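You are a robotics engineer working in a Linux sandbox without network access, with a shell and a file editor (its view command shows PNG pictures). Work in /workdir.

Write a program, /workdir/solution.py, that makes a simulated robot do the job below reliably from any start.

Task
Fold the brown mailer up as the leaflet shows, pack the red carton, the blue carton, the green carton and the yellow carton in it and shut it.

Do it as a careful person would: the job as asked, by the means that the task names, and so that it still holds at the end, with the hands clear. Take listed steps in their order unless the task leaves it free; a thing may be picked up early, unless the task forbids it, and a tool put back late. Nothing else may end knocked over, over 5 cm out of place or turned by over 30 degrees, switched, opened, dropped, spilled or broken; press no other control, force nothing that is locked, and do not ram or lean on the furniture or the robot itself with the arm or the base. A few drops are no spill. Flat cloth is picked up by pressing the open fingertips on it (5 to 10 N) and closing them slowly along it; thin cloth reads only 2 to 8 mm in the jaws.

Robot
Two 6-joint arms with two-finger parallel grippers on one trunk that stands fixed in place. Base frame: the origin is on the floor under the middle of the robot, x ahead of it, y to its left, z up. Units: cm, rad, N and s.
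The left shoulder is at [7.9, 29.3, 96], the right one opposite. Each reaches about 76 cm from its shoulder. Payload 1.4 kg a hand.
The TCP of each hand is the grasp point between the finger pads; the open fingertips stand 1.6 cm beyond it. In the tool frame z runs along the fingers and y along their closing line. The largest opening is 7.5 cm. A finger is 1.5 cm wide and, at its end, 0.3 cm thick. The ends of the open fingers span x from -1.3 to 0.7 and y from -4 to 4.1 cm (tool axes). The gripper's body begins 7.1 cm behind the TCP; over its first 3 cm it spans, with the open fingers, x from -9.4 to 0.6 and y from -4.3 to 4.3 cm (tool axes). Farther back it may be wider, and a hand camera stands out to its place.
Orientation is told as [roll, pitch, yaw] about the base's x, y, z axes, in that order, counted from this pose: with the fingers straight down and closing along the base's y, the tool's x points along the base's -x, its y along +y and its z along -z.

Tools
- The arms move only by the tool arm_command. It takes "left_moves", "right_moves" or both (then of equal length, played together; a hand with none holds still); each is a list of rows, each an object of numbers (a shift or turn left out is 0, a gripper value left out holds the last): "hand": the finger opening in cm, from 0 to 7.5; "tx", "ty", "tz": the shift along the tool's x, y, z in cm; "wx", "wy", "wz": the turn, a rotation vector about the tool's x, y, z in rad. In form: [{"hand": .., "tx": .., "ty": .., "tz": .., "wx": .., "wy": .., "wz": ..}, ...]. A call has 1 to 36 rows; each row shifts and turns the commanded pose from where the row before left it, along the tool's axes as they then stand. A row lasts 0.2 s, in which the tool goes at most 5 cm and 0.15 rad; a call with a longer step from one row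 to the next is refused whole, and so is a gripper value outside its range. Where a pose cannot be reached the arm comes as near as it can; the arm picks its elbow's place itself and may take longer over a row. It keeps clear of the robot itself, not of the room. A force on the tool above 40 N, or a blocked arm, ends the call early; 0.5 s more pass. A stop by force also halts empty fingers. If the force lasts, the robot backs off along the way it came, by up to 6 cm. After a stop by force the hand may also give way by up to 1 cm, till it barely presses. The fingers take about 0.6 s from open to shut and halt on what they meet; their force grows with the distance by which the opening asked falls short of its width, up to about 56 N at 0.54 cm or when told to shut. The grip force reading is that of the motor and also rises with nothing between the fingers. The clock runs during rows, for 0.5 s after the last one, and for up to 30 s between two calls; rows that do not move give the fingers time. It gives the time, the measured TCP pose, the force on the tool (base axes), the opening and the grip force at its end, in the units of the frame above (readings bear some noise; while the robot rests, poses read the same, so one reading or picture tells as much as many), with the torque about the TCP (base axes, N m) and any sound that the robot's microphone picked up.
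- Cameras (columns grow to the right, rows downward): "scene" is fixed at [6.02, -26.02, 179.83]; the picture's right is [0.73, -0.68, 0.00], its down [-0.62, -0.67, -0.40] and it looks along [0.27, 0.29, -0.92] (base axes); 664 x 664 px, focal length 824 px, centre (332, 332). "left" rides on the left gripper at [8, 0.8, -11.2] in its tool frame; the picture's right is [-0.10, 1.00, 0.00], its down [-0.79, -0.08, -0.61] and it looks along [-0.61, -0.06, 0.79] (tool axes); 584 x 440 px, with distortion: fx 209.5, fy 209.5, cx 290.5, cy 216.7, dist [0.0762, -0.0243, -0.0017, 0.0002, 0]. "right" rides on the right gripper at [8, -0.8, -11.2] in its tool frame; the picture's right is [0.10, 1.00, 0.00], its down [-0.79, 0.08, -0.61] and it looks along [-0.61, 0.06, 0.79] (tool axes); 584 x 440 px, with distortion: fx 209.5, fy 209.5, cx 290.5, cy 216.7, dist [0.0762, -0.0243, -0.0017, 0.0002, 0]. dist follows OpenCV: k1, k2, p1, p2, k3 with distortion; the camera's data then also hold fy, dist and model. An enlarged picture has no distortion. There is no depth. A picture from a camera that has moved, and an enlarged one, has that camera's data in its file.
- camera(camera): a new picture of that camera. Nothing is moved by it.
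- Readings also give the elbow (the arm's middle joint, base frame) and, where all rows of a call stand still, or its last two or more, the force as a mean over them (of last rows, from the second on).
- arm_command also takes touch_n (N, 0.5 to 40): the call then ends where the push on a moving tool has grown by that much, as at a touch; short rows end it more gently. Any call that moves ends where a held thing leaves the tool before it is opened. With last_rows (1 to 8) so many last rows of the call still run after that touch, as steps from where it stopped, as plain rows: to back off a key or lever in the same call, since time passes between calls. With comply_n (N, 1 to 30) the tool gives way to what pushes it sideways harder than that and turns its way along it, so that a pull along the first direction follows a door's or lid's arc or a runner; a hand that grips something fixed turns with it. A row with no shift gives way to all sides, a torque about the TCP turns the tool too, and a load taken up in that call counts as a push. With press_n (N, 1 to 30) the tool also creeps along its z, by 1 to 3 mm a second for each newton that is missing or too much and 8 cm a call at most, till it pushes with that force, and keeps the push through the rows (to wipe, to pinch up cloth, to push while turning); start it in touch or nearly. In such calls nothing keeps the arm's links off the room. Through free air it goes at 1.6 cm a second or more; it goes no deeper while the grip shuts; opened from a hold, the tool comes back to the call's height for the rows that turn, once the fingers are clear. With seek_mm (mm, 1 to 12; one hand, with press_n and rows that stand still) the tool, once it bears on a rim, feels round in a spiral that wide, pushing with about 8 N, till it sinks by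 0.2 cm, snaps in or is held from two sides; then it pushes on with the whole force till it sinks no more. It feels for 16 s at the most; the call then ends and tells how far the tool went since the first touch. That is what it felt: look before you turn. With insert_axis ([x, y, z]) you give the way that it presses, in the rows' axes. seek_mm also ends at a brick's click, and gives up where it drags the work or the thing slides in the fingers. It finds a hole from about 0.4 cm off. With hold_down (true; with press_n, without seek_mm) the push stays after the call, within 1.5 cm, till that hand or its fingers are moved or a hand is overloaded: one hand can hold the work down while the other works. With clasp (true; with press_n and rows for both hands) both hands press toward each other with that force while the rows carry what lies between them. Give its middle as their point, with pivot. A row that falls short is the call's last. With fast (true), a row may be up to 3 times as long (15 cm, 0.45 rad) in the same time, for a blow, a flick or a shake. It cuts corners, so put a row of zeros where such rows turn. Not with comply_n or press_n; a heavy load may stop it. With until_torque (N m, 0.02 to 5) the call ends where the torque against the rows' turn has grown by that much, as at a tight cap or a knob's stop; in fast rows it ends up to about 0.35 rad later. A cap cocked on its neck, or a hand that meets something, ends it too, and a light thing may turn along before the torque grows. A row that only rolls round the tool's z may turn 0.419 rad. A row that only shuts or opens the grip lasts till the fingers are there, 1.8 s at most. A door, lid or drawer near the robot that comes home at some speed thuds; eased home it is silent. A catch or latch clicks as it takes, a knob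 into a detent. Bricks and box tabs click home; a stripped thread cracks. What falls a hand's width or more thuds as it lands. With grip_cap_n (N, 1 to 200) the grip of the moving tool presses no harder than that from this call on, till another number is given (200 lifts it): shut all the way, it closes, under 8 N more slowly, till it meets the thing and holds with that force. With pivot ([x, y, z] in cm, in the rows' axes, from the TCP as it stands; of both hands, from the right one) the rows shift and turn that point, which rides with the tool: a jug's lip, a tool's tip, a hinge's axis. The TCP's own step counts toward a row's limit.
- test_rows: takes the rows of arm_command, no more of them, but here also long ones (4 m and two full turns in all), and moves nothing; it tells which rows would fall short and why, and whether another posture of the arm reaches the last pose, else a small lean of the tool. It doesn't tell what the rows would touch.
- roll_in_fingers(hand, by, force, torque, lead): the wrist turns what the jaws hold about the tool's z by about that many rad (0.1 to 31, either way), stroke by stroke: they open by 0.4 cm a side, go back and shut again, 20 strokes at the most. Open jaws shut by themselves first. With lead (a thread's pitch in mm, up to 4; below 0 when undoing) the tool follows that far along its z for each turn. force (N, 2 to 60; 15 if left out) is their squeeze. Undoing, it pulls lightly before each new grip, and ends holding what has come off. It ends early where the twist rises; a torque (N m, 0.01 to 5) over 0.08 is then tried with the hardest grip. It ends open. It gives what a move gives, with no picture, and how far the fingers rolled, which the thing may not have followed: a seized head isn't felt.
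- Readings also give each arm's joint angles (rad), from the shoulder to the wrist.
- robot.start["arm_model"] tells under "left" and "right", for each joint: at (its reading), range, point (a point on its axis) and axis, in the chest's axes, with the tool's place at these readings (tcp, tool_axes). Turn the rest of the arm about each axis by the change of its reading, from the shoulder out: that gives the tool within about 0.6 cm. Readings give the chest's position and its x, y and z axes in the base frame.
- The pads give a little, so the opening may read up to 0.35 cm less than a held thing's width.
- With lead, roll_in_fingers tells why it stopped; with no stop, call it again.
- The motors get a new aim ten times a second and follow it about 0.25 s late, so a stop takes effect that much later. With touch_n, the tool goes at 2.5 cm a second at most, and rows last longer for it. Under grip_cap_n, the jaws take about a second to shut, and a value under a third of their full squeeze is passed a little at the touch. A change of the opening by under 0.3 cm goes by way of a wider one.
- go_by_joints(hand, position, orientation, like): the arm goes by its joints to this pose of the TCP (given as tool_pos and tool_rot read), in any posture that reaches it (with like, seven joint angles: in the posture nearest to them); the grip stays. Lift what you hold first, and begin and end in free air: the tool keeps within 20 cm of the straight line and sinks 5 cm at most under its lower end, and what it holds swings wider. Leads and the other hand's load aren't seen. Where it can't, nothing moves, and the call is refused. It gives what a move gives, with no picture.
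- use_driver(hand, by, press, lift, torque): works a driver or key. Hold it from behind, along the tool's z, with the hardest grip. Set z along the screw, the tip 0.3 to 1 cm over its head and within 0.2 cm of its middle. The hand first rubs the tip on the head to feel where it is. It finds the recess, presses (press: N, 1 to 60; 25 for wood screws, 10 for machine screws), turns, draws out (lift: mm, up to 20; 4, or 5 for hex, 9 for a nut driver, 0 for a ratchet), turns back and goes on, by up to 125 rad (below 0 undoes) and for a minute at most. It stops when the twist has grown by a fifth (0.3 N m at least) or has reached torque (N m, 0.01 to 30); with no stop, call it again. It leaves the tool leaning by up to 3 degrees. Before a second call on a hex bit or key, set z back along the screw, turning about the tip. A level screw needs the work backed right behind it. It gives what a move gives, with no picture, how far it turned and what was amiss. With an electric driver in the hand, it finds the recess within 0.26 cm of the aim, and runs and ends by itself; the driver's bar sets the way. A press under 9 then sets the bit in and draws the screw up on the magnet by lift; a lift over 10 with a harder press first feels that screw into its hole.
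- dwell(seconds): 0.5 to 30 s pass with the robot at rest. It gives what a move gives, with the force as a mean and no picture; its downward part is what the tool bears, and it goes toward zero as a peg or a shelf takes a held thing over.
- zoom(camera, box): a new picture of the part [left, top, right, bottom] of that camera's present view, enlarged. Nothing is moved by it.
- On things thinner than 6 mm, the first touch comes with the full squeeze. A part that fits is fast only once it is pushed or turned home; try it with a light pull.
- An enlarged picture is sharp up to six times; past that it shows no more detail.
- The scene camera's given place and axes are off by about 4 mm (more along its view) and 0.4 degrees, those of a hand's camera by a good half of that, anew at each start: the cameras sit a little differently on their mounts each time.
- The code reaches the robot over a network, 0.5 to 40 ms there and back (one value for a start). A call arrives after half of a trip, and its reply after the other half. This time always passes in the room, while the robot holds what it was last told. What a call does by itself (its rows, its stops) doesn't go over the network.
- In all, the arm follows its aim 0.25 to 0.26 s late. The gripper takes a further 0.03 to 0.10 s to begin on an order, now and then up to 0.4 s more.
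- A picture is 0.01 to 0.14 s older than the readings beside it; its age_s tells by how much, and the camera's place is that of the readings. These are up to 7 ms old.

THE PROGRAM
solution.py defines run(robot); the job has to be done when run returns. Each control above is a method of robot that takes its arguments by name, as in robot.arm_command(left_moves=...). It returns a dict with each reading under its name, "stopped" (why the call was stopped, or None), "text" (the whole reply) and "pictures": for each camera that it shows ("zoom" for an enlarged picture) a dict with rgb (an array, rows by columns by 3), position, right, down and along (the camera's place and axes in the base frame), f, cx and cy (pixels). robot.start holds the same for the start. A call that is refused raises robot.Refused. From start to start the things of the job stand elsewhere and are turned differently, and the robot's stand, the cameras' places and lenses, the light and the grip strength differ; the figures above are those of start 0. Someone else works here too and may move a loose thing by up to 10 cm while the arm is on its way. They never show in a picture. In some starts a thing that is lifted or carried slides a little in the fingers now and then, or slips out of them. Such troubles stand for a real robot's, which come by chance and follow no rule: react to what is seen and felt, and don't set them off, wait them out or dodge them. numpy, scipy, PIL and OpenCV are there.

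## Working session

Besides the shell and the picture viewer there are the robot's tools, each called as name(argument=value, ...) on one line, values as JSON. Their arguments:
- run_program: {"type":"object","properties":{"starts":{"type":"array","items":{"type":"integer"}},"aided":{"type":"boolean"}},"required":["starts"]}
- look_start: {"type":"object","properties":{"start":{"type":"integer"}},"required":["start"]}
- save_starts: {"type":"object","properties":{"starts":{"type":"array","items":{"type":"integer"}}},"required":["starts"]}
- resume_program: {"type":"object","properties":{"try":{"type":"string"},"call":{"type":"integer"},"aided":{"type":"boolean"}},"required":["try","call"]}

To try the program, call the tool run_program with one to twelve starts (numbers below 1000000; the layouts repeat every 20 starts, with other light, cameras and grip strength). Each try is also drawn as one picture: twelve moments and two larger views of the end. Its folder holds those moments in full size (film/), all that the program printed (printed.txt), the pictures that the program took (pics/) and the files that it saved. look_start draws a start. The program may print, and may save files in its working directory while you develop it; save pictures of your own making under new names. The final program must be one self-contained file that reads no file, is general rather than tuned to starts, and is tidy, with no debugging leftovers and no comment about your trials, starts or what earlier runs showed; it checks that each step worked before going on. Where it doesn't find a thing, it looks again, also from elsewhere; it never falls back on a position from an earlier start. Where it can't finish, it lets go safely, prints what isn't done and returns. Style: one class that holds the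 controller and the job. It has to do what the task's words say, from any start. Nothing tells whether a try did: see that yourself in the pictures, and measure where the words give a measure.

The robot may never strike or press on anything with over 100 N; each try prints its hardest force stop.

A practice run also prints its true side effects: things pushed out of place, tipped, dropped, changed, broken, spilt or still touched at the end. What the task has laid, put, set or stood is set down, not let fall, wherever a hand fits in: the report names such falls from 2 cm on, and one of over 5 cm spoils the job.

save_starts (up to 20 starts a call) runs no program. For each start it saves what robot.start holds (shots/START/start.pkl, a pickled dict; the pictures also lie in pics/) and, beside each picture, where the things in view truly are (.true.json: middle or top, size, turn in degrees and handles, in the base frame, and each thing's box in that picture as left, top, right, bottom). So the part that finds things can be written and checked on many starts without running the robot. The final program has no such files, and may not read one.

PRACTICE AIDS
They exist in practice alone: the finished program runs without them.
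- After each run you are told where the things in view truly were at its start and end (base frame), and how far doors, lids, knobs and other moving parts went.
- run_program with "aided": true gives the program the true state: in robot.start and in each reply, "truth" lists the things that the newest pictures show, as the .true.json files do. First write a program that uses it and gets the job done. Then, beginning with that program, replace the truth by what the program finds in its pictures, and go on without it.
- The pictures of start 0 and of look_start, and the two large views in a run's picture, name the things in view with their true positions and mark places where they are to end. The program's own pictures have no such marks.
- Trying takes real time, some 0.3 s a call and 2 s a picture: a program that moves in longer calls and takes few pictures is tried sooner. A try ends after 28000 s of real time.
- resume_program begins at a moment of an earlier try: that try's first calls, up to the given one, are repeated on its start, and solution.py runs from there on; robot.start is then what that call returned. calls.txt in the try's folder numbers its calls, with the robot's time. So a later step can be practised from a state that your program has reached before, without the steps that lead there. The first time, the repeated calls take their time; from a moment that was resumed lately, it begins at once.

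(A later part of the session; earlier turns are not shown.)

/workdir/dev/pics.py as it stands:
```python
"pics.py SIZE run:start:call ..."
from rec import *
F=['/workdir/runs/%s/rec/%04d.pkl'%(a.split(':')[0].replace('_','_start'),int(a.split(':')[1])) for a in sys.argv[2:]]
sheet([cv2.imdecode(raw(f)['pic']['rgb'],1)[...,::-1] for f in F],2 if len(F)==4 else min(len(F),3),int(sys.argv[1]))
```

```bash
cd /workdir; cp -r src src_v079; python3 dev/sum.py 079 | cut -c1-260; cat runs/079_start52/log.txt | cut -c1-220; ls runs/079_start52 runs/079_start52/rec; wc -l src/*.py
```

```text
## 20 |1@76 |2@114 Lbe16 B13 Lbe28 B27 Lbe31 B90 |3@186 F51 F89 |4@236 Lbe80 Lfe81 Rbe84 Rfe80 |5@323 Ro48 Ro90 Lo48 Lo90 |6@415 |7@535 T68(+4) Lw96 Rw93 |8@609 Lid32 T67 Lid92 T96(+7) Lid93 T88 |9@665 {The mailer is folded, packed and shut.} END box 33.3,0.7,
## 33 |1@74 |2@76 Lbe13(-4) B29 Lbe32 B89 |3@127 <W 139 6> <W 146 6> F51 F89 |4@185 Lbe79 Lfe84 Rbe84 Rfe84 |5@272 Ro47 Ro90 Lo47 Lo90 |6@371 |7@495 T66 Lw94 Rw96 |8@573 Lid30 T67 Lid92 T87 Lid93 T87 |9@631 {The mailer is folded, packed and shut.} END box 33.6
## 40 |1@80 |2@99 Lbe15 B13 Lbe31 B27 Lbe31 B89 <GUARD 170 Lbe -25>-25(-5)> |3@171 F49 F89 |4@221 Lbe84 Lfe84 Rbe84 Rfe84 |5@308 Ro47 Ro90 Lo48 Lo90 |6@397 |7@560 T69(+4) Lw92 Rw100(+5?) |8@636 Lid30 T69 Lid69 T94(-4?) Lid69 T92(-6?) {shut lid: lid has sprung 
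## 41 |1@76 |2@78 Lbe9 Lbe25 B29 Lbe32 B88 |3@140 F48 F90 |4@190 Lbe80 Lfe80 Rbe80 Rfe84 |5@277 Ro47 Ro90 Lo47 Lo90 |6@364 |7@488 T69(+4) Lw94 Rw96 |8@564 Lid31 T68 Lid93 T93(+4?) Lid96(+4?) T90 |9@633 {The mailer is folded, packed and shut.} END box 37.9,2.2,
## 43 |1@78 |2@79 Rbe9 Rbe27 B29 Rbe32 B91 |3@140 F49 F89 |4@190 Lbe81 Lfe84 Rbe81 Rfe77 |5@277 Ro48 Ro90 Lo48 Lo90 |6@372 |7@504 T66(+4) Lw97 Rw93 |8@582 Lid30 T66(+4?) Lid92 T92 Lid93 T88 |9@642 {The mailer is folded, packed and shut.} END box 37.8,7.8,2.0/0
## 44 |1@103 |2@122 Rbe15 <W 146 6> B29 Rbe29 B89 |3@177 <W 192 6> F50 F89 |4@233 Lbe83 Lfe84 Rbe80 Rfe80 |5@320 Ro48 Ro90 Ro90 Lo48 <W 452 6> Lo92 Lt76(+6?) Li100(-7) Lo90 |6@469 |7@606 T65 Lw96(+4?) Rw94 |8@683 Lid30 T69 Lid94 T91 Lid93 T91 |9@746 {The maile
## 45 |1@76 |2@93 Lbe15 B29 Lbe28 B89 |3@145 F49 F89 |4@195 Lbe80 Lfe77 Rbe81 Rfe84 |5@282 Ro48 Ro90 Lo47 Lo89 Lo90 |6@394 |7@509 T68(+4) Lw94 Rw94 |8@585 Lid28 T69(+5?) Lid96(+7) T87 Lid96(+5?) T87 |9@644 {The mailer is folded, packed and shut.} END box 36.9,
## 47 |1@94 |2@114 Lbe17 B29 Lbe33 B90 |3@165 F49 F89 |4@215 Lbe81 Lfe80 Rbe80 Rfe81 |5@302 Ro47 Ro90 Lo48 Lo90 |6@387 |7@500 T59(-6) Lw96 Rw96(+5?) |8@578 Lid31 T67 Lid96(+7) T92 Lid96(+5?) T92(+4?) |9@639 {The mailer is folded, packed and shut.} END box 36.7
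## 48 |1@82 |2@82 Rbe12 B10 Rbe33 <GUARD 128 pose> B28 Rbe33 B91 |3@155 F48 F89 |4@205 Lbe80 Lfe80 Rbe84 Rfe85 |5@292 Ro43 Ro90 Lo48 Lo90 |6@398 |7@557 T66 Lw92 Rw95 |8@635 Lid28 T73 Lid95(+4) T136(+48) <GUARD 682 T 90>136(88)> Lid96(+5?) T97(+9?) |9@698 {The 
## 52 END box 27.7,10.7,-13.0/0
## 53 |1@74 |2@76 Lbe15 B29 Lbe31 B90 |3@127 <W 142 6> F51 F89 |4@181 Lbe80 Lfe84 Rbe85 Rfe75(-7) |5@268 Ro47 Ro90 Lo48 Lo90 |6@352 |7@480 T68(+4) Lw93 Rw96 |8@554 Lid31 T67 Lid93(+5) T96(+4) Lid93 T83(-5?) |9@613 {The mailer is folded, packed and shut.} END b
## 55 |1@76 |2@78 Rbe17 B12 Rbe33 B28 Rbe34 B88 |3@151 F47 F90 |4@201 Lbe82 Lfe84 Rbe80 Rfe84 |5@288 Ro48 Ro90 Lo47 Lo90 |6@382 {moving blue carton: hand does not see blue carton clearly} |7@528 T67(+4) Lw96 Rw93 |8@602 Lid29 T67 Lid90 T89 Lid93 T87 |9@662 {Th
1 2 park l @26.0,44.0,23.0 e0.0,-0.1,0.0 F-3,-2,-2 w7.51  box 27.7,10.7,-13.0/0
2 3 park r @26.0,44.0,23.0 e0.1,-0.0,-0.1 F3,1,1 w7.51  box 27.7,10.7,-13.0/0
4 6 park l @16.0,52.0,30.0 e0.1,-0.1,0.0 F-0,-1,-2 w7.51 STRAIN11 box 27.7,10.7,-13.0/0
5 7 park r @16.0,52.0,30.0 e-0.0,-0.1,-0.1 F-0,-0,-1 w7.51 STRAIN11 box 27.7,10.7,-13.0/0
7 10 park l @36.0,40.0,30.0 e0.2,0.0,0.1 F-3,-1,-3 w7.51 STRAIN12 box 27.7,10.7,-13.0/0
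8 12 park r @36.0,40.0,30.0 e-0.0,0.1,0.1 F-4,-1,-3 w7.51 STRAIN12 box 27.7,10.7,-13.0/0
10 15 park l @30.0,30.0,34.0 e-0.3,-0.1,-0.2 F2,-0,3 w7.51 STRAIN21 box 27.7,10.7,-13.0/0
11 16 park r @30.0,30.0,34.0 e-0.2,0.1,-0.2 F1,0,3 w7.51 STRAIN21 box 27.7,10.7,-13.0/0
Giving up: the mailer was not found.
13 18 withdraw l @30.0,30.0,34.0 e-0.3,-0.1,-0.2 F0,1,-1 w7.51 STRAIN21 box 27.7,10.7,-13.0/0
14 24 withdraw l @31.0,24.0,14.0 e-0.3,0.4,-0.1 F-0,-2,1 w7.51  box 27.7,10.7,-13.0/0
15 25 withdraw r @30.0,30.0,34.0 e-0.2,-0.1,-0.1 F0,0,-0 w7.51 STRAIN21 box 27.7,10.7,-13.0/0
16 30 withdraw r @31.0,24.0,14.0 e-0.3,0.3,-0.0 F1,1,0 w7.51  box 27.7,10.7,-13.0/0
Not done: find the mailer and the cartons, make room, raise the back wall, raise the front wall, fold the ears in, lock the side walls, pack the cartons, fold the wings and the tuck, shut the lid.
END box 27.7,10.7,-13.0/0
runs/079_start52:
calls.txt
film
film.png
log.txt
pics
printed.txt
rec
solution.py

runs/079_start52/rec:
0003.pkl
0006.pkl
0009.pkl
0012.pkl
   192 src/a_head.py
   121 src/a_model.py
   274 src/a_see.py
   267 src/b_ctrl.py
    11 src/build.py
   198 src/c_see.py
   327 src/d_fold.py
   200 src/e_pack.py
   124 src/f_lid.py
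   147 src/g_job.py
   149 src/z_dev.py
  2010 total
```

```bash
cd /workdir; cat src/a_see.py src/c_see.py
```

```text
# A camera: place, axes (right, down, along), focal length, centre, distortion and picture size.
Camera = namedtuple('Camera', 'p R f centre dist size')

# A picture with its camera: colours, how brown and how light it is, and the depth of what blocks the view.
View = namedtuple('View', 'camera hsv brown light blocked')


def camera_of(picture):
    axes = np.column_stack([picture['right'], picture['down'], picture['along']])
    return Camera(np.array(picture['position'], float), Rotation.from_matrix(axes).as_matrix(),
                  vec(picture['f'], picture.get('fy', picture['f'])), vec(picture['cx'], picture['cy']) - 0.5,
                  picture.get('dist'), np.array(picture['rgb'].shape[1::-1]))


def mounted(lens, p, R, fit):
    """The camera of a hand that is at a pose."""
    return lens._replace(p=p + R @ (lens.p + fit[18:21]), R=R @ turn(*fit[21:]) @ lens.R)


def fit_arm(arm, sightings):
    """An arm's calibration, from pairs of joint readings and the place that its camera had."""
    stiffness = np.repeat([0.03, 0.2, 0.1, 0.3], 6)

    def misfit(fit):
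        errors = [stiffness * fit]
        for q, seen in sightings:
            p, R = true_pose(arm, q, fit)
            camera = mounted(arm.lens, p, R, fit)
            swing = seen.R @ camera.R.T
            errors += [seen.p + swing @ (p - camera.p) - p, 17 * cv2.Rodrigues(swing)[0][:, 0]]
        return np.concatenate(errors)
    now = misfit(arm.fit)
    slopes = np.column_stack([(misfit(arm.fit + step) - now) / 0.05 for step in 0.05 * np.eye(24)])
    return arm.fit - np.linalg.lstsq(slopes, now, rcond=None)[0]


def depth(camera, points):
    return (points - camera.p) @ camera.R[:, 2]


def project(camera, points):
    local = (points - camera.p) @ camera.R
    flat = local[..., :2] / np.maximum(local[..., 2:], 0.5)
    if camera.dist is not None:
        k1, k2, p1, p2, k3 = camera.dist
        r2 = np.minimum((flat ** 2).sum(-1, keepdims=True), 3.3)
        flat = flat * (1 + r2 * (k1 + r2 * (k2 + r2 * k3)) + 2 * (flat @ vec(p2, p1))[..., None]) + r2 * vec(p2, p1)
    return flat * camera.f + camera.centre


def grey_of(picture):
    """The colour that grey has for a camera, from a picture that is mostly grey."""
    rgb = cv2.blur(picture['rgb'].astype('f4'), (5, 5)).reshape(-1, 3)
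    rgb = rgb[rgb[:, 1] >= np.percentile(rgb[:, 1], 40)] + 1
    return np.median(rgb / rgb[:, 1:2], axis=0)


def view_of(picture, grey, camera, solids):
    """Prepares a picture.  `solids` are the corners of convex things that may block the view."""
    rgb = cv2.GaussianBlur(picture['rgb'].astype('f4') / grey, (0, 0), 0.7)
    blocked = np.full(rgb.shape[:2], 1e3, 'f4')
    for points in sorted(solids, key=lambda points: -depth(camera, points).min()):
        nearest = depth(camera, points).min()
        if nearest > 2:
            hull = cv2.convexHull(project(camera, points).astype('i4'))
            cv2.fillConvexPoly(blocked, hull, nearest)
            cv2.polylines(blocked, [hull], True, nearest, int(min(1 + camera.f[0] / nearest, 30)))
    brown = (rgb[..., 0] - rgb[..., 2]) / (rgb[..., 0] + rgb[..., 2] + 12)
    return View(camera, cv2.cvtColor(rgb, cv2.COLOR_RGB2HSV), np.clip(brown / 0.25, 0, 1.3),
                np.log(rgb.sum(2) + 30), blocked)


def sample(view, image, points):
    """An image's values where some points appear; nan outside the picture."""
    pixels = project(view.camera, points)
    return map_coordinates(image, [pixels[..., 1], pixels[..., 0]], order=1, cval=np.nan)


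def in_sight(view, points):
    return sample(view, view.blocked, points) > depth(view.camera, points) + 1


def first_hit(eye, points, shape):
    """The first panel on the ray to each point, and how far beyond the point it lies."""
    origins, axes = shape
    starts, rays = np.einsum('ki,kij->kj', eye - origins, axes)[:, None], unit(points - eye) @ axes
    reach = -starts[..., 2] / (rays[..., 2] + 1e-9)
    cells = np.clip((starts[..., :2] + reach[..., None] * rays[..., :2] + 30) * 10 + 0.5, 0, 599).astype(int)
    reach[(PANEL_MAP[cells[..., 1], cells[..., 0]] != np.arange(len(axes))[:, None]) | (reach < 0)] = np.inf
    return reach.argmin(0), reach.min(0) - np.linalg.norm(points - eye, axis=1)


def contours(view, shape):
    """Points on the visible edges of the mailer.

    With each come its outward normal across the line of sight, its panel, and whether it is on the silhouette.
    """
    origins, axes = shape
    panel, eye = EDGES.panel, view.camera.p
    points, along, out = (np.einsum('nij,nj->ni', axes[panel], part) for part in EDGES[1:])
    points += origins[panel]
    face, rays = axes[panel, :, 2], unit(points - eye)
    across = np.cross(rays, along)
    normals = unit(across) * np.sign(dot(across, out))[:, None]
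    near_face = -face * np.sign(dot(face, rays))[:, None]
    points += CARD / 2 * near_face * np.where(dot(near_face, normals) > 0, 1, 0.5)[:, None]
    behind, drop = first_hit(eye, points + 0.4 * normals, shape)
    distinct = (drop * np.abs(dot(face, rays)) > 1) | (np.abs(dot(axes[behind, :, 2], face)) < 0.7)
    seen = (distinct & (drop > -0.7) & (first_hit(eye, points, shape)[1] > -0.6)
            & (np.linalg.norm(across, axis=1) > 0.3) & in_sight(view, points))
    return points[seen], normals[seen], panel[seen], np.isinf(drop[seen])


def table_colour(view, state):
    """The colour that the grey table has round the mailer."""
    points, normals, _, silhouette = contours(view, shape_of(state))
    channels = cv2.split(cv2.cvtColor(view.hsv, cv2.COLOR_HSV2RGB))
    colour = np.nanmedian([sample(view, channel, (points + normals)[silhouette]) for channel in channels], axis=1)
    return colour / colour[1]


def find_edges(view, points, normals, silhouette, radius):
    """How far along its normal the edge in the picture lies from each point, and how clear it is (0 to 1)."""
    step = np.maximum(radius / 7, 0.6 * depth(view.camera, points) / view.camera.f[0])
    probes = points[:, None] + (normals * step[:, None])[:, None] * np.arange(-11, 12)[:, None]
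    brown, light = (np.diff(sample(view, image, probes)) for image in (view.brown, view.light))
    slopes = np.nan_to_num(np.where(silhouette[:, None], -brown, 1.5 * np.abs(light)))
    strength = np.lib.stride_tricks.sliding_window_view(slopes, 6, 1) @ vec(0.3, 0.7, 1, 1, 0.7, 0.3)
    before, middle, after = strength[:, :-2], strength[:, 1:-1], strength[:, 2:]
    peaks = np.clip(middle, 0, 0.7) * (middle > np.maximum(before, after))
    best = np.arange(len(points)), (peaks * np.exp(-(np.arange(-7, 8) / 8) ** 2)).argmax(1)
    fine = np.clip((after - before)[best] / (4 * middle - 2 * before - 2 * after + 1e-9)[best], -0.5, 0.5)
    return (best[1] - 7 + fine) * step, np.clip((peaks[best] - 0.15) / 0.3, 0, 1)


def fit_edges(views, state, slack, camera_slack, radii):
    """Moves the mailer's model and the cameras so that its edges lie on those in the pictures.

    `state` is x, y, yaw and the hinges' angles; `slack` is how far each may be off, and
    `camera_slack` that of each camera, in cm and degrees.  Gives the new state and views,
    and for each view the number of silhouette points that match and the number in sight.
    """
    slack = np.r_[slack, np.repeat(camera_slack, 3)]
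    moved, views, count = np.zeros(len(slack)), list(views), len(state)
    for radius in radii:
        shape = origins, axes = shape_of(state)
        pivots = origins + np.einsum('kij,kj->ki', axes, [panel.pivot for panel in PANELS.values()])
        hinges = np.einsum('kij,kj->ki', axes, [panel.axis for panel in PANELS.values()])
        rows, offsets, weights, matches = [], [], [], []
        for k, view in enumerate(views):
            points, normals, panel, silhouette = contours(view, shape)
            offset, clear = find_edges(view, points, normals, silhouette, radius)
            row = np.zeros((len(points), len(slack)))
            row[:, :2] = normals[:, :2]
            row[:, 2] = np.radians(np.cross(points - frame(state)[0], normals)[:, 2])
            row[:, 3:count] = CARRIES[panel] * np.radians(
                np.cross(points, normals) @ hinges.T - normals @ np.cross(hinges, pivots).T)
            row[:, count + 6 * k:][:, :6] = -np.c_[normals, np.radians(np.cross(points - view.camera.p, normals))]
            rows.append(row * slack)
            offsets.append(offset)
            weights.append(clear * np.where(silhouette, 1, 0.3 * (radius < 0.8)))
            matches.append((((clear > 0) & (np.abs(offset) < 0.15))[silhouette].sum(), silhouette.sum()))
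        rows, offsets, weights = map(np.concatenate, (rows, offsets, weights))
        change = np.zeros(len(slack))
        for scale in (radius / 2, radius / 4, radius / 5, radius / 5):
            weighted = rows.T * weights / (scale ** 2 + (offsets - rows @ change) ** 2) / 6
            change = np.linalg.solve(weighted @ rows + np.eye(len(slack)), weighted @ offsets - moved)
        moved += change
        change *= slack
        state = state + change[:count]
        views = [view._replace(camera=view.camera._replace(p=view.camera.p + shift, R=turn(*swing) @ view.camera.R))
                 for view, (shift, swing) in zip(views, change[count:].reshape(-1, 2, 3))]
    return state, views, np.array(matches)


def search_pose(views, state, reach, swing):
    """The state, shifted and turned as far as need be, whose silhouette fits the pictures best."""
    shifts = np.array(list(product(np.arange(-reach, reach + 0.1, 1.2), repeat=2))) @ np.eye(2, 3)
    found = []
    for yaw in np.arange(-swing, swing + 1, 5):
        turned, score = np.r_[state[:2], state[2] + yaw, state[3:]], 0
        for view in views:
            points, normals, _, silhouette = contours(view._replace(blocked=view.blocked + 1e3), shape_of(turned))
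            points, normals = points[silhouette][::2] + shifts[:, None], normals[silhouette][::2]
            inside, outside = (sample(view, view.brown, points + side * normals).clip(0.3, 0.7) for side in (-0.9, 0.9))
            score = score + np.nansum((inside - outside) * in_sight(view, points), axis=1)
        turned[:3] += shifts[np.argmax(score)]
        found.append((np.max(score), turned))
    return max(found, key=lambda pair: pair[0])[1]


def agreement(views, state, radius=0.5):
    """How well the edges of the mailer in a state agree with the pictures.  Edges that coincide count once."""
    shape, total = shape_of(state), 0
    for view in views:
        points, normals, _, silhouette = contours(view, shape)
        offset, clear = find_edges(view, points, normals, silhouette, radius)
        found = project(view.camera, points + offset[:, None] * normals) / view.camera.f
        crowd = np.clip(1 - cdist(found, found) * depth(view.camera, points) / 0.6, 0, 1).sum(0)
        total += (clear * np.exp(-2 * (offset / radius) ** 2) - 0.35) @ (np.where(silhouette, 1, 0.7) / crowd)
    return total


def search_hinges(views, state, hinges, choices, radius=0.5):
    """The state, with some hinges at whichever choice of angles agrees best with the pictures."""
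    def merit(other):
        return agreement(views, other, radius) - min(np.abs(other - state).max() / 5, 3)
    states = np.tile(state, (len(choices), 1))
    states[:, [3 + HINGES.index(hinge) for hinge in hinges]] = np.reshape(choices, (len(choices), -1))
    return max([state, *states], key=merit)


def fit_mailer(views, state, slack, hinges):
    """Fits the mailer's model to the pictures, of which the first is the scene camera's.

    The named hinges may be at any angle.  Gives the agreement, the part of the silhouette that matches, and the state.
    """
    def best_fit(*settings):
        fits = [fit_edges(views, state, slack * free, camera_slack, radii) for free, radii in settings]
        return max(fits, key=lambda fit: agreement(fit[1], fit[0]))
    camera_slack, rigid = [0.05, 0.02] + [0.08, 0.2] * (len(views) - 1), np.arange(len(state)) < 3
    state, views, _ = best_fit((rigid, (2, 1.4, 1, 0.7, 0.5)), (1, (2, 1.4, 1, 0.7, 0.5)), (1, (0.7, 0.5, 0.5)))
    for s in SIDES:
        if ('top', s) in hinges:                # a side wall's end curls as one
            choices = [(outer, 0.37 * curl, 0.63 * curl) for outer in range(0, 91, 6) for curl in range(0, 200, 15)]
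            state = search_hinges(views, state, [('outer', s), ('top', s), ('inner', s)], choices, 0.8)
    for hinge in hinges:
        state = search_hinges(views, state, [hinge], range(-48, 140, 4))
    for hinge, play in zip(HINGES[1:], slack[4:]):
        if play > 1 or hinge in hinges:
            state = search_hinges(views, state, [hinge], state[3 + HINGES.index(hinge)] + play * np.arange(-5, 6))
    state, views, matches = best_fit((rigid, (0.35, 0.35)), (1, (0.35, 0.35)), (1, (0.7, 0.5, 0.35)))
    return agreement(views, state), matches[:, 0].sum() / (matches[:, 1].sum() + 10), state


def patch_of(view, colour, paler=1.0):
    """The pixels that have a carton's colour, with the paler ones that adjoin them, and the spots that they look at."""
    hue, saturation, value = view.hsv.transpose(2, 0, 1)
    middle, spread, least = HUES[colour]
    off = np.where(value * saturation > 14, np.abs((hue - middle + 180) % 360 - 180), 180)
    strong, weak = (cv2.medianBlur(((off < spread + 2 * (part - 1)) & (saturation > least / part)).astype('u1'), 3)
                    for part in (1, paler))
    regions, camera = cv2.connectedComponents(weak)[1], view.camera
    pixels = np.argwhere(np.isin(regions, regions[strong > 0]))[:, ::-1]
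    rays = np.c_[(pixels - camera.centre) / camera.f, np.ones(len(pixels))] @ camera.R.T
    return pixels, (camera.p + rays * (TABLE + 1.5 - camera.p[2]) / np.minimum(rays[:, 2:], -1e-3))[:, :2]


def fit_carton(view, colour, area):
    """The block on the table that best explains a patch of a carton's colour, after its misfit in cm."""
    def misfit(pose, size, extent):
        return (project(camera, block_points(Block(pose, size))) @ ways).max(0) - extent - 0.07
    camera, fits, spots = view.camera, [(np.inf, None)], patch_of(view, colour)[1]
    spots = spots[((spots > area[0]) & (spots < area[1])).all(1)]
    if len(spots) < 25:
        return fits[0]
    spots = spots[::len(spots) // 300 + 1]
    centre = spots[(np.linalg.norm(spots - spots[:, None], axis=2) < 4).sum(1).argmax()]
    ways = np.array([(cos(a), sin(a)) for a in range(0, 360, 10)]).T * depth(camera, vec(*centre, TABLE)) / camera.f[0]
    for paler in (1, 1.7, 2.8):                 # glare bleaches the glossy print
        pixels, spots = patch_of(view, colour, paler)
        for _ in range(3):
            near = np.linalg.norm(spots - centre, axis=1) < 6.5
            centre = spots[near].mean(0)
        extent = (pixels[near] @ ways).max(0)
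        for order, doubt in (((0, 1, 2), 1), ((0, 2, 1), 2.5), ((1, 2, 0), 3.5)):
            known = CARTON[list(order)], extent
            start = min((vec(*centre, yaw) for yaw in range(0, 180, 15)),
                        key=lambda pose: misfit(pose, *known).reshape(2, -1).sum(0).std())
            fit = least_squares(misfit, start, args=known, loss='soft_l1', f_scale=0.08, x_scale=(1, 1, 20))
            fits.append((np.abs(fit.fun).mean() * doubt, Block(fit.x, known[0])))
    return min(fits, key=lambda pair: pair[0])



    # ------------------------------------------------------------------ seeing

    def solids(self):
        """The corners of the robot's convex parts."""
        parts = [corners(vec(5, y, 82.9), vec(11.8, 6, 3)) for y in range(-36, 37, 12)]
        for s in SIDES:
            p, R = self.hand_pose(s)
            parts += [p + part @ R.T for part in hand_parts(self.width(s))]
            _, shoulder, elbow, wrist, hand, _ = forward(self.arm[s], self.read_joints(s))[2]
            parts += [np.r_[corners(a, 3.6), corners(b, 3.6)]
                      for a, b in ((shoulder, elbow), (elbow + 5 * Z, wrist), (wrist, hand))]
        return parts

    def camera(self, eye):
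        """A camera as it really stands, and its axes as the robot gives them."""
        if eye == SCENE:
            return self.scene, self.given_scene.R
        arm = self.arm[eye]
        return mounted(arm.lens, *self.hand_pose(eye), arm.fit), self.read_pose(eye)[1] @ arm.lens.R

    def view(self, eye, points=None):
        """Takes a picture: the whole one, or an enlarged one of the part that holds some points."""
        camera, given = self.camera(eye)
        if points is None:
            picture = self.robot.camera(camera=NAME[eye])['pictures'][NAME[eye]]
        else:
            pixels = project(camera, points)
            low = np.clip(pixels.min(0), 0, camera.size - 80)
            box = np.r_[low, np.clip(pixels.max(0), low + 80, camera.size)].astype(int).tolist()
            picture = self.robot.zoom(camera=NAME[eye], box=box)['pictures']['zoom']
        taken = camera_of(picture)
        return view_of(picture, self.grey[eye], taken._replace(p=camera.p, R=camera.R @ given.T @ taken.R), self.solids())

    def state(self):
        return np.r_[self.box, list(self.fold.values())]

    def eyes(self):
        """The scene camera and those of the hands that are not at work."""
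        return [SCENE] + [s for s in SIDES if not self.arm[s].way_out]

    def mailer_views(self, margin):
        origins, axes = shape_of(self.state())
        points = origins[EDGES.panel] + np.einsum('nij,nj->ni', axes[EDGES.panel], EDGES.point)
        return [self.view(eye, np.vstack([corners(point, vec(margin, margin, 1)) for point in points[::8]]))
                for eye in self.eyes()]

    def is_latched(self, hinge):
        return hinge[1] in self.latched and hinge[0] != 'wing'

    def slack(self):
        """How far the mailer's x, y, yaw and hinges are likely to have moved since the last look."""
        def play(hinge):
            if self.is_latched(hinge):
                return 0.3
            return 3 if abs(self.fold[hinge]) > 3 or hinge == 'lid' else 0.7
        return np.r_[1.5, 1.5, 5, list(map(play, HINGES))]

    def look(self, *hinges):
        """Finds how the mailer lies and is folded.  The named hinges may be far from where they are thought to be."""
        def adopt(*fits):
            _, matched, state = max(fits, key=lambda fit: fit[0])
            self.box, self.fold = state[:3], dict(zip(HINGES, state[3:]))
            return matched
        expected, slack = self.state(), self.slack()
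        hinges = [hinge for hinge in hinges if not self.is_latched(hinge)]
        if adopt(fit_mailer(self.mailer_views(3), expected, slack, hinges)) > 0.72:
            return
        loose = [hinge for hinge, play in zip(HINGES, slack[3:]) if play > 1 or hinge in hinges]
        for spot in (None, vec(-4, 27, 22), vec(4, 20, 30)):
            for s in self.eyes()[1:] if spot is not None else ():
                self.go(s, Way(spot))
            views = self.mailer_views(14)
            adopt(*[fit_mailer(views, start, slack, hinges) for start in (expected, search_pose(views, expected, 12, 40))])
            views = self.mailer_views(3)
            if adopt(*[fit_mailer(views, self.state(), slack, scan) for scan in (hinges, loose)]) > 0.55:
                return
        raise InterruptedError('the mailer cannot be made out')

    def park(self, s, x=26, y=44, z=23):
        """Takes a hand out to its side of the robot."""
        self.go(s, self.to_box(s, vec(x, s * y, TABLE + z))._replace(grip=7.5))

    def find_blank(self, camera_slack=(0, 0)):
        """Finds the flat blank; with some slack, also corrects the scene camera's place by it."""
        flat = np.zeros(len(HINGES))
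        for spot in ((26, 44, 23), (16, 52, 30), (36, 40, 30), (30, 30, 34)):
            for s in SIDES:
                self.park(s, *spot)
            view = self.view(SCENE, corners(vec(41, 0, TABLE), vec(32, 40, 0)))
            state = search_pose([view], np.r_[34, 0, 0, flat], 24, 50)
            state, (view,), ((matched, seen),) = fit_edges(
                [view], state, np.r_[30, 30, 90, flat], camera_slack, (2, 1.4, 1, 0.6, 0.4, 0.4))
            if matched > max(0.8 * seen, 70):
                self.box, self.scene = state[:3], view.camera
                self.grey[SCENE] *= table_colour(view, state)
                self.note_table()
                return self.find_leaflet(view)
        raise RuntimeError('the mailer was not found')

    def note_table(self):
        """Notes the area in which the blank and the cartons lie."""
        origin, axes = frame(self.box)
        points = np.vstack([origin + EDGES.point @ axes.T, *map(block_points, self.cartons.values())])[:, :2]
        self.table = np.array([points.min(0), points.max(0)])

    def find_leaflet(self, view):
        """Finds the leaflet: its foot, where the table beyond the blank turns white, and its two ends."""
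        x, y = np.meshgrid(self.table[1, 0] + np.arange(-1, 16, 0.25), self.box[1] + np.arange(-15, 16))
        light = sample(view, view.light, np.dstack([x, y, np.full_like(x, TABLE)]))
        rise = np.median(np.nan_to_num(light[:, 4:] - light[:, :-4]), axis=0)
        foot = x[0, np.argmax(rise > 0.2) + 3]
        y, z = np.meshgrid(self.box[1] + np.arange(-15, 15, 0.5), np.arange(1, 12))

        def brightness(offset):
            return sample(view, view.light, np.dstack([foot + 0.5 + z / 4, y + offset, TABLE + z]))
        ends = [brightness(s * (LEAFLET / 2 - 0.7)) - brightness(s * (LEAFLET / 2 + 0.7)) for s in SIDES]
        self.leaflet = vec(foot, y[0, np.nansum(np.clip(ends, -0.3, 0.3), (0, 1)).argmax()])

    def viewpoint(self, s, target, distance, *angles):
        """The waypoint from which a hand's camera looks past the fingers at a point."""
        mirror = vec(1, s, 1)
        R = mirror[:, None] * stance(*angles) * mirror
        return self.to_box(s, target - R @ (distance * vec(-0.25, 0, 0.97) + self.arm[s].lens.p), R)._replace(grip=7.5)

    def calibrate(self, s):
        """Learns where a hand really is from pictures of the flat blank, taken in many postures."""
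        arm, sightings = self.arm[s], []
        target = self.to_base(s, Way(vec(5, 1, 0))).p
        for distance, *angles in POSTURES:
            way = self.viewpoint(s, target, distance, *angles)
            way = next((raised for raised in (way._replace(p=way.p + up * Z) for up in range(0, 13, 2))
                        if raised.p[2] > 8 and self.room(s, raised, None) > 3.5), None)
            if way is None or self.strain(s, way) > 25:
                continue
            self.go(s, way, wait=0.4)
            _, (view,), ((matched, seen),) = fit_edges(
                [self.view(s)], self.state(), 0 * self.state(), (2, 6), (4, 3, 2, 1.4, 1, 0.6, 0.4, 0.4))
            if matched > max(0.85 * seen, 70):
                sightings.append((self.read_joints(s), view.camera))
                arm.fit = fit_arm(arm, sightings)
                self.grey[s] *= table_colour(view, self.state()) ** (1 / len(sightings))
        self.go(s, Way(self.aim(s).p + 6 * Z))
        return len(sightings) >= 9

    def survey(self):
        """Finds the blank, calibrates both hands on it, and finds the cartons."""
        self.find_blank((0.5, 0.5))
        for s in SIDES:
            for _ in range(3):
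                before, enough = self.box, self.calibrate(s)
                self.find_blank()
                if enough and np.abs(self.box - before).max() < 0.4:
                    break
                self.arm[s].fit[:] = 0
            else:
                raise RuntimeError(f'the {NAME[s]} hand could not be calibrated')
        self.find_cartons()
        self.note_table()
        self.lead = self.lead_hand()
        self.choose_work_place()

    def carton_area(self):
        return self.table + vec(-1, 1)[:, None] * vec(10, 20)

    def find_cartons(self, colours=COLOURS):
        """Finds cartons with the scene camera; the hands look from several places for those that are hidden."""
        def is_clear(misfit, carton):
            return misfit < 0.15 or misfit < 0.5 and self.is_packed(carton)
        area = self.carton_area()
        best = {colour: self.see_carton(SCENE, colour, self.cartons.get(colour)) for colour in colours}
        for spot, eye in [(None, SCENE), *product((None, vec(0, 3, 0), vec(10, 16, 0), vec(-2, 16, 0)), SIDES)]:
            missing = [colour for colour in colours if not is_clear(*best[colour])]
            if not missing:
                break
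            if spot is not None:
                target = vec(max(self.box[0], 35), self.box[1], TABLE) + spot * vec(1, eye, 1)
                self.approach(eye, self.viewpoint(eye, target, 40, -60, 15, 15))
            elif eye != SCENE:
                self.withdraw(eye)
            wide = self.view(eye, corners(vec(*area.mean(0), TABLE), vec(*np.ptp(area, axis=0) / 2, 0)))
            for colour in missing:
                found = self.see_carton(eye, colour, fit_carton(wide, colour, area)[1])
                best[colour] = min(best[colour], found, key=lambda pair: pair[0])
            if spot is not None:
                self.withdraw(eye)
        for colour, (misfit, carton) in best.items():
            if misfit > 0.7:
                raise RuntimeError(f'the {colour} carton was not found')
            self.cartons[colour] = carton

    def see_carton(self, eye, colour, guess):
        """Takes a close look at where a carton should be.  Gives the misfit and the block that is seen."""
        if guess is None:
            return np.inf, None
        view = self.view(eye, corners(frame(guess.pose)[0] + Z, vec(6, 6, 2)))
        return fit_carton(view, colour, self.carton_area())
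```

```bash
cd /workdir/dev; python3 pics.py 760 079_52:3 079_52:6; cat rec.py; cat ../src/a_head.py
```

```text
import sys,time,json,glob; sys.path[:0]=['/workdir/dev','/workdir/src']
from build import build
exec(compile(build([]),'sol','exec'))
class Play:
    def __init__(s,pic): s.pic=pic
    def camera(s,camera): return dict(pictures={camera:s.pic})
    def zoom(s,**k): return dict(pictures=dict(zoom=s.pic))
def raw(f):
    d=pickle.load(open(f,'rb')); d['f']=f; return d
def load(d):
    if isinstance(d,str): d=raw(d)
    j=MailerJob.__new__(MailerJob); j.__dict__.update(thaw(d['state'])); pic=dict(d['pic']); pic['rgb']=cv2.imdecode(pic['rgb'],1); j.robot=Play(pic); j.rgb=pic['rgb']; j.n=d['n']
    return j,j.view(j.why['eye'])
def draw(rgb,v,state,col=(0,255,0)):
    P,N,k,sil=contours(v,shape_of(state)); im=rgb[...,::-1].copy(); e=cv2.Canny((v.blocked<999).astype('u1')*255,50,100)>0; im[e]=(255,0,0)
    for p,s in zip(project(v.camera,P),sil): cv2.circle(im,tuple((p*4).astype(int)),6,col if s else (0,0,255),-1,cv2.LINE_AA,2)
    return im
def sheet(ims,cols,size,out='/tmp/m.png'):
    T=[]
    for im in ims:
        k=size/max(im.shape[:2]); im=cv2.resize(im,None,fx=k,fy=k,interpolation=cv2.INTER_AREA); t=np.zeros((size,size,3),'u1'); t[:im.shape[0],:im.shape[1]]=im[:size,:size]; T.append(t)
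    T+=[T[0]*0]*(-len(T)%cols); cv2.imwrite(out,np.vstack([np.hstack(T[i:i+cols]) for i in range(0,len(T),cols)]))
"""Folds a flat mailer into a box, packs four cartons in it and shuts it.

Lengths are in cm, forces in N, and angles in degrees (joint angles in rad).

The box frame has its origin on the table under the middle of the mailer's base:
u points to the lid, v to the left, z up.  Every move is written for the left
hand in that frame and is mirrored in v for the right hand.  A hand's pose is
that of the point between its fingertips.
"""
import re
from collections import namedtuple
from contextlib import suppress
from copy import copy
from functools import cache
from itertools import product
from types import SimpleNamespace

import cv2
import numpy as np
from scipy.ndimage import map_coordinates
from scipy.optimize import least_squares
from scipy.spatial.distance import cdist
from scipy.spatial.transform import Rotation

LEFT, RIGHT = SIDES = (1, -1)
SCENE = 0
NAME = {LEFT: 'left', RIGHT: 'right', SCENE: 'scene'}
U, V, Z = np.eye(3)
TABLE = 74.0                                    # height
LEAFLET = 42.0                                  # width

# The robot.
DOWN = np.diag([-1.0, 1.0, -1.0])               # tool axes with the fingers straight down
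TIP = 1.6                                       # fingertips beyond the TCP
JOINTS = [0, 1, 3, 4, 5, 6]                     # the joints that move
STIFFNESS = np.array([250, 380, 250, 12, 10, 10.0])         # of the servos, N m / rad
FRICTION = np.array([0.4, 1.0, 0.8, 0.09, 0.08, 0.08])      # of the joints, N m
FLEX = np.radians([0.04, 0.04, 0.04, 0.5, 0.5, 0.5])        # unread bending, rad / N m

# Where a hand looks at the blank from to calibrate itself: distance, yaw, lean ahead and inward.
POSTURES = [(34, 0, 0, 30), (27, 30, 15, 45), (24, 0, -12, 25), (24, 0, 0, 0), (30, 40, 20, 5), (25, 0, 25, -12),
            (32, -45, 5, 0), (24, -90, 0, -8), (26, -90, 35, 10), (30, -130, 15, 20), (24, -90, -10, 20),
            (30, -90, 0, 60), (26, -80, 20, 42), (26, -40, 0, 35), (33, 0, 10, 45)]

# The mailer.
CARD = 0.3                                      # thickness
HALF_U, HALF_V = 5.15, 8.83                     # half the base
WALL, LID, EAR = 5.5, 9.9, 4.72                 # lengths from hinge to far end
EAR_V, WING_V = 8.5, 7.72                       # hinges of the ears and of the lid's wings
BACK_HINGE = np.array([HALF_U, 0, CARD / 2])
FLAP_U = -2.4                                   # where the side flaps are handled
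END = {'back': 1, 'front': -1}

# The cartons.
HUES = {'red': (0, 14, 0.5), 'blue': (218, 22, 0.4),        # hue, its spread, least saturation
        'green': (145, 35, 0.35), 'yellow': (47, 8, 0.58)}
COLOURS = list(HUES)
CARTON = np.array([6.2, 3.2, 2.0])

# A waypoint of a hand: tip, axes, opening and the force it is to exert.  None keeps the last.
Way = namedtuple('Way', 'p R grip force', defaults=(None,) * 4)


def vec(*values):
    return np.array(values, float)


def unit(vector):
    return vector / (np.linalg.norm(vector, axis=-1, keepdims=True) + 1e-12)


def dot(first, second):
    return (first * second).sum(-1)


def cos(angle):
    return np.cos(np.radians(angle))


def sin(angle):
    return np.sin(np.radians(angle))


def rotation(vector):
    """The matrix of a rotation vector in rad."""
    return cv2.Rodrigues(np.array(vector, float))[0]


def rotation_vector(matrix):
    return Rotation.from_matrix(matrix).as_rotvec()


def turn(x=0.0, y=0.0, z=0.0):
    """The matrix of a rotation vector in degrees."""
    return rotation(np.radians([x, y, z]))


def frame(pose):
    """Origin and axes of something that lies on the table at (x, y, yaw)."""
    return vec(pose[0], pose[1], TABLE), turn(z=pose[2])


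def stance(yaw=0.0, ahead=0.0, inward=0.0):
    """Tool axes: turned by yaw, then the fingers leant to point ahead and inward."""
    return turn(y=-ahead) @ turn(x=-inward) @ turn(z=yaw) @ DOWN


def arc(centre, start, toward, radius, angle):
    """The point at `angle` on a circle that begins along `start` and bends `toward`."""
    return centre + radius * (cos(angle) * start + sin(angle) * toward)


def swung(way, pivot, matrix):
    """A waypoint turned about a pivot."""
    return way._replace(p=pivot + matrix @ (way.p - pivot), R=matrix @ way.R)


def pads(first, second, pointing, force=None):
    """The waypoint that puts one fingertip on each of two points."""
    y = unit(second - first)
    z = unit(pointing - y * (pointing @ y))
    return Way((first + second) / 2, np.column_stack([np.cross(y, z), y, z]),
               min(np.linalg.norm(second - first), 7.5), force)


def on_flap(wall, end, force):
    """The waypoint that pushes a side flap's end, with the outer wall and the end at these angles from the table."""
    normal, over = arc(0, Z, -V, 1, end), 0.62 * (end > 180)
    p = arc(arc(vec(FLAP_U, HALF_V - over, CARD / 2), V, Z, WALL, wall), V, Z, 4.2 - over, end) - 0.35 * normal
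    return Way(p, stance(0, min(0.6 * wall, 30), np.interp(wall, [45, 85], [45, 28])), 0, force * normal)


def forward(arm, q):
    """Tip, tool axes, joint points and joint axes of an arm's nominal model."""
    R, shift, points, axes = np.eye(3), np.zeros(3), [], []
    for point, axis, angle in zip(arm.points, arm.axes, q - arm.home_q):
        step = rotation(axis * angle)
        points.append(R @ point + shift)
        axes.append(R @ axis)
        shift, R = shift + R @ (point - step @ point), R @ step
    return R @ arm.home_p + shift, R @ arm.home_R, np.array(points), np.array(axes)


def inverse(arm, p, R, q, margin=1.0):
    """Joint angles that put the tip at p and the axes as near R as the limits allow.

    Also gives by how many degrees the axes are missed.
    """
    low = arm.limits[:, 0] + margin * vec(0.05, 0.05, 0.75, 0.1, 0.1, 0.1)
    high = arm.limits[:, 1] - margin * vec(0.05, 0.05, 0.05, 0.1, 0.1, 0.1)
    q = np.clip(q, low, high)
    for _ in range(60):
        tip, tool, points, axes = forward(arm, q)
        error = np.r_[p - tip, 2 * rotation_vector(R @ tool.T)]
        jacobian = np.r_[np.cross(axes, tip - points).T, 2 * axes.T]
        for _ in range(3):
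            step = np.linalg.solve(jacobian.T @ jacobian + 0.02 * np.eye(6), jacobian.T @ error)
            stuck = ((q <= low) & (step < 0)) | ((q >= high) & (step > 0))
            if not stuck.any():
                break
            jacobian[:, stuck] = 0
        size = np.abs(step).max()
        q = np.clip(q + step * 0.3 / max(size, 0.3), low, high)
        if size < 5e-4:
            break
    return q, np.degrees(np.linalg.norm(error) / 2)


def joint_error(arm, q, fit):
    """True minus read joint angles: offsets, and bending under the arm's own weight."""
    tip, R, points, axes = forward(arm, q)
    masses = vec(0, 1.47, 0.98, 0.47, 0.4, 0.7)
    centres = np.array([points[0], points[1:3].mean(0), points[2:4].mean(0), points[4], points[5],
                        tip + R @ vec(-4.4, 0, -10.6)])
    levers = np.array([masses[j:] @ (centres[j:] - points[j]) for j in range(6)])
    torque = (np.cross(levers, -0.0981 * Z) * axes).sum(1)
    return np.radians(fit[:6]) + (FLEX + np.radians(fit[6:12])) * torque


def stand_error(fit):
    """Rotation and shift from an arm's nominal base frame to the true one."""
    R, middle = turn(*fit[15:18]), vec(35, 0, TABLE)
    return R, middle - R @ middle + fit[12:15]


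def true_pose(arm, q, fit):
    """Where tip and tool axes really are when the joints read q."""
    p, R = forward(arm, q + joint_error(arm, q, fit))[:2]
    tilt, shift = stand_error(fit)
    return tilt @ p + shift, tilt @ R
```

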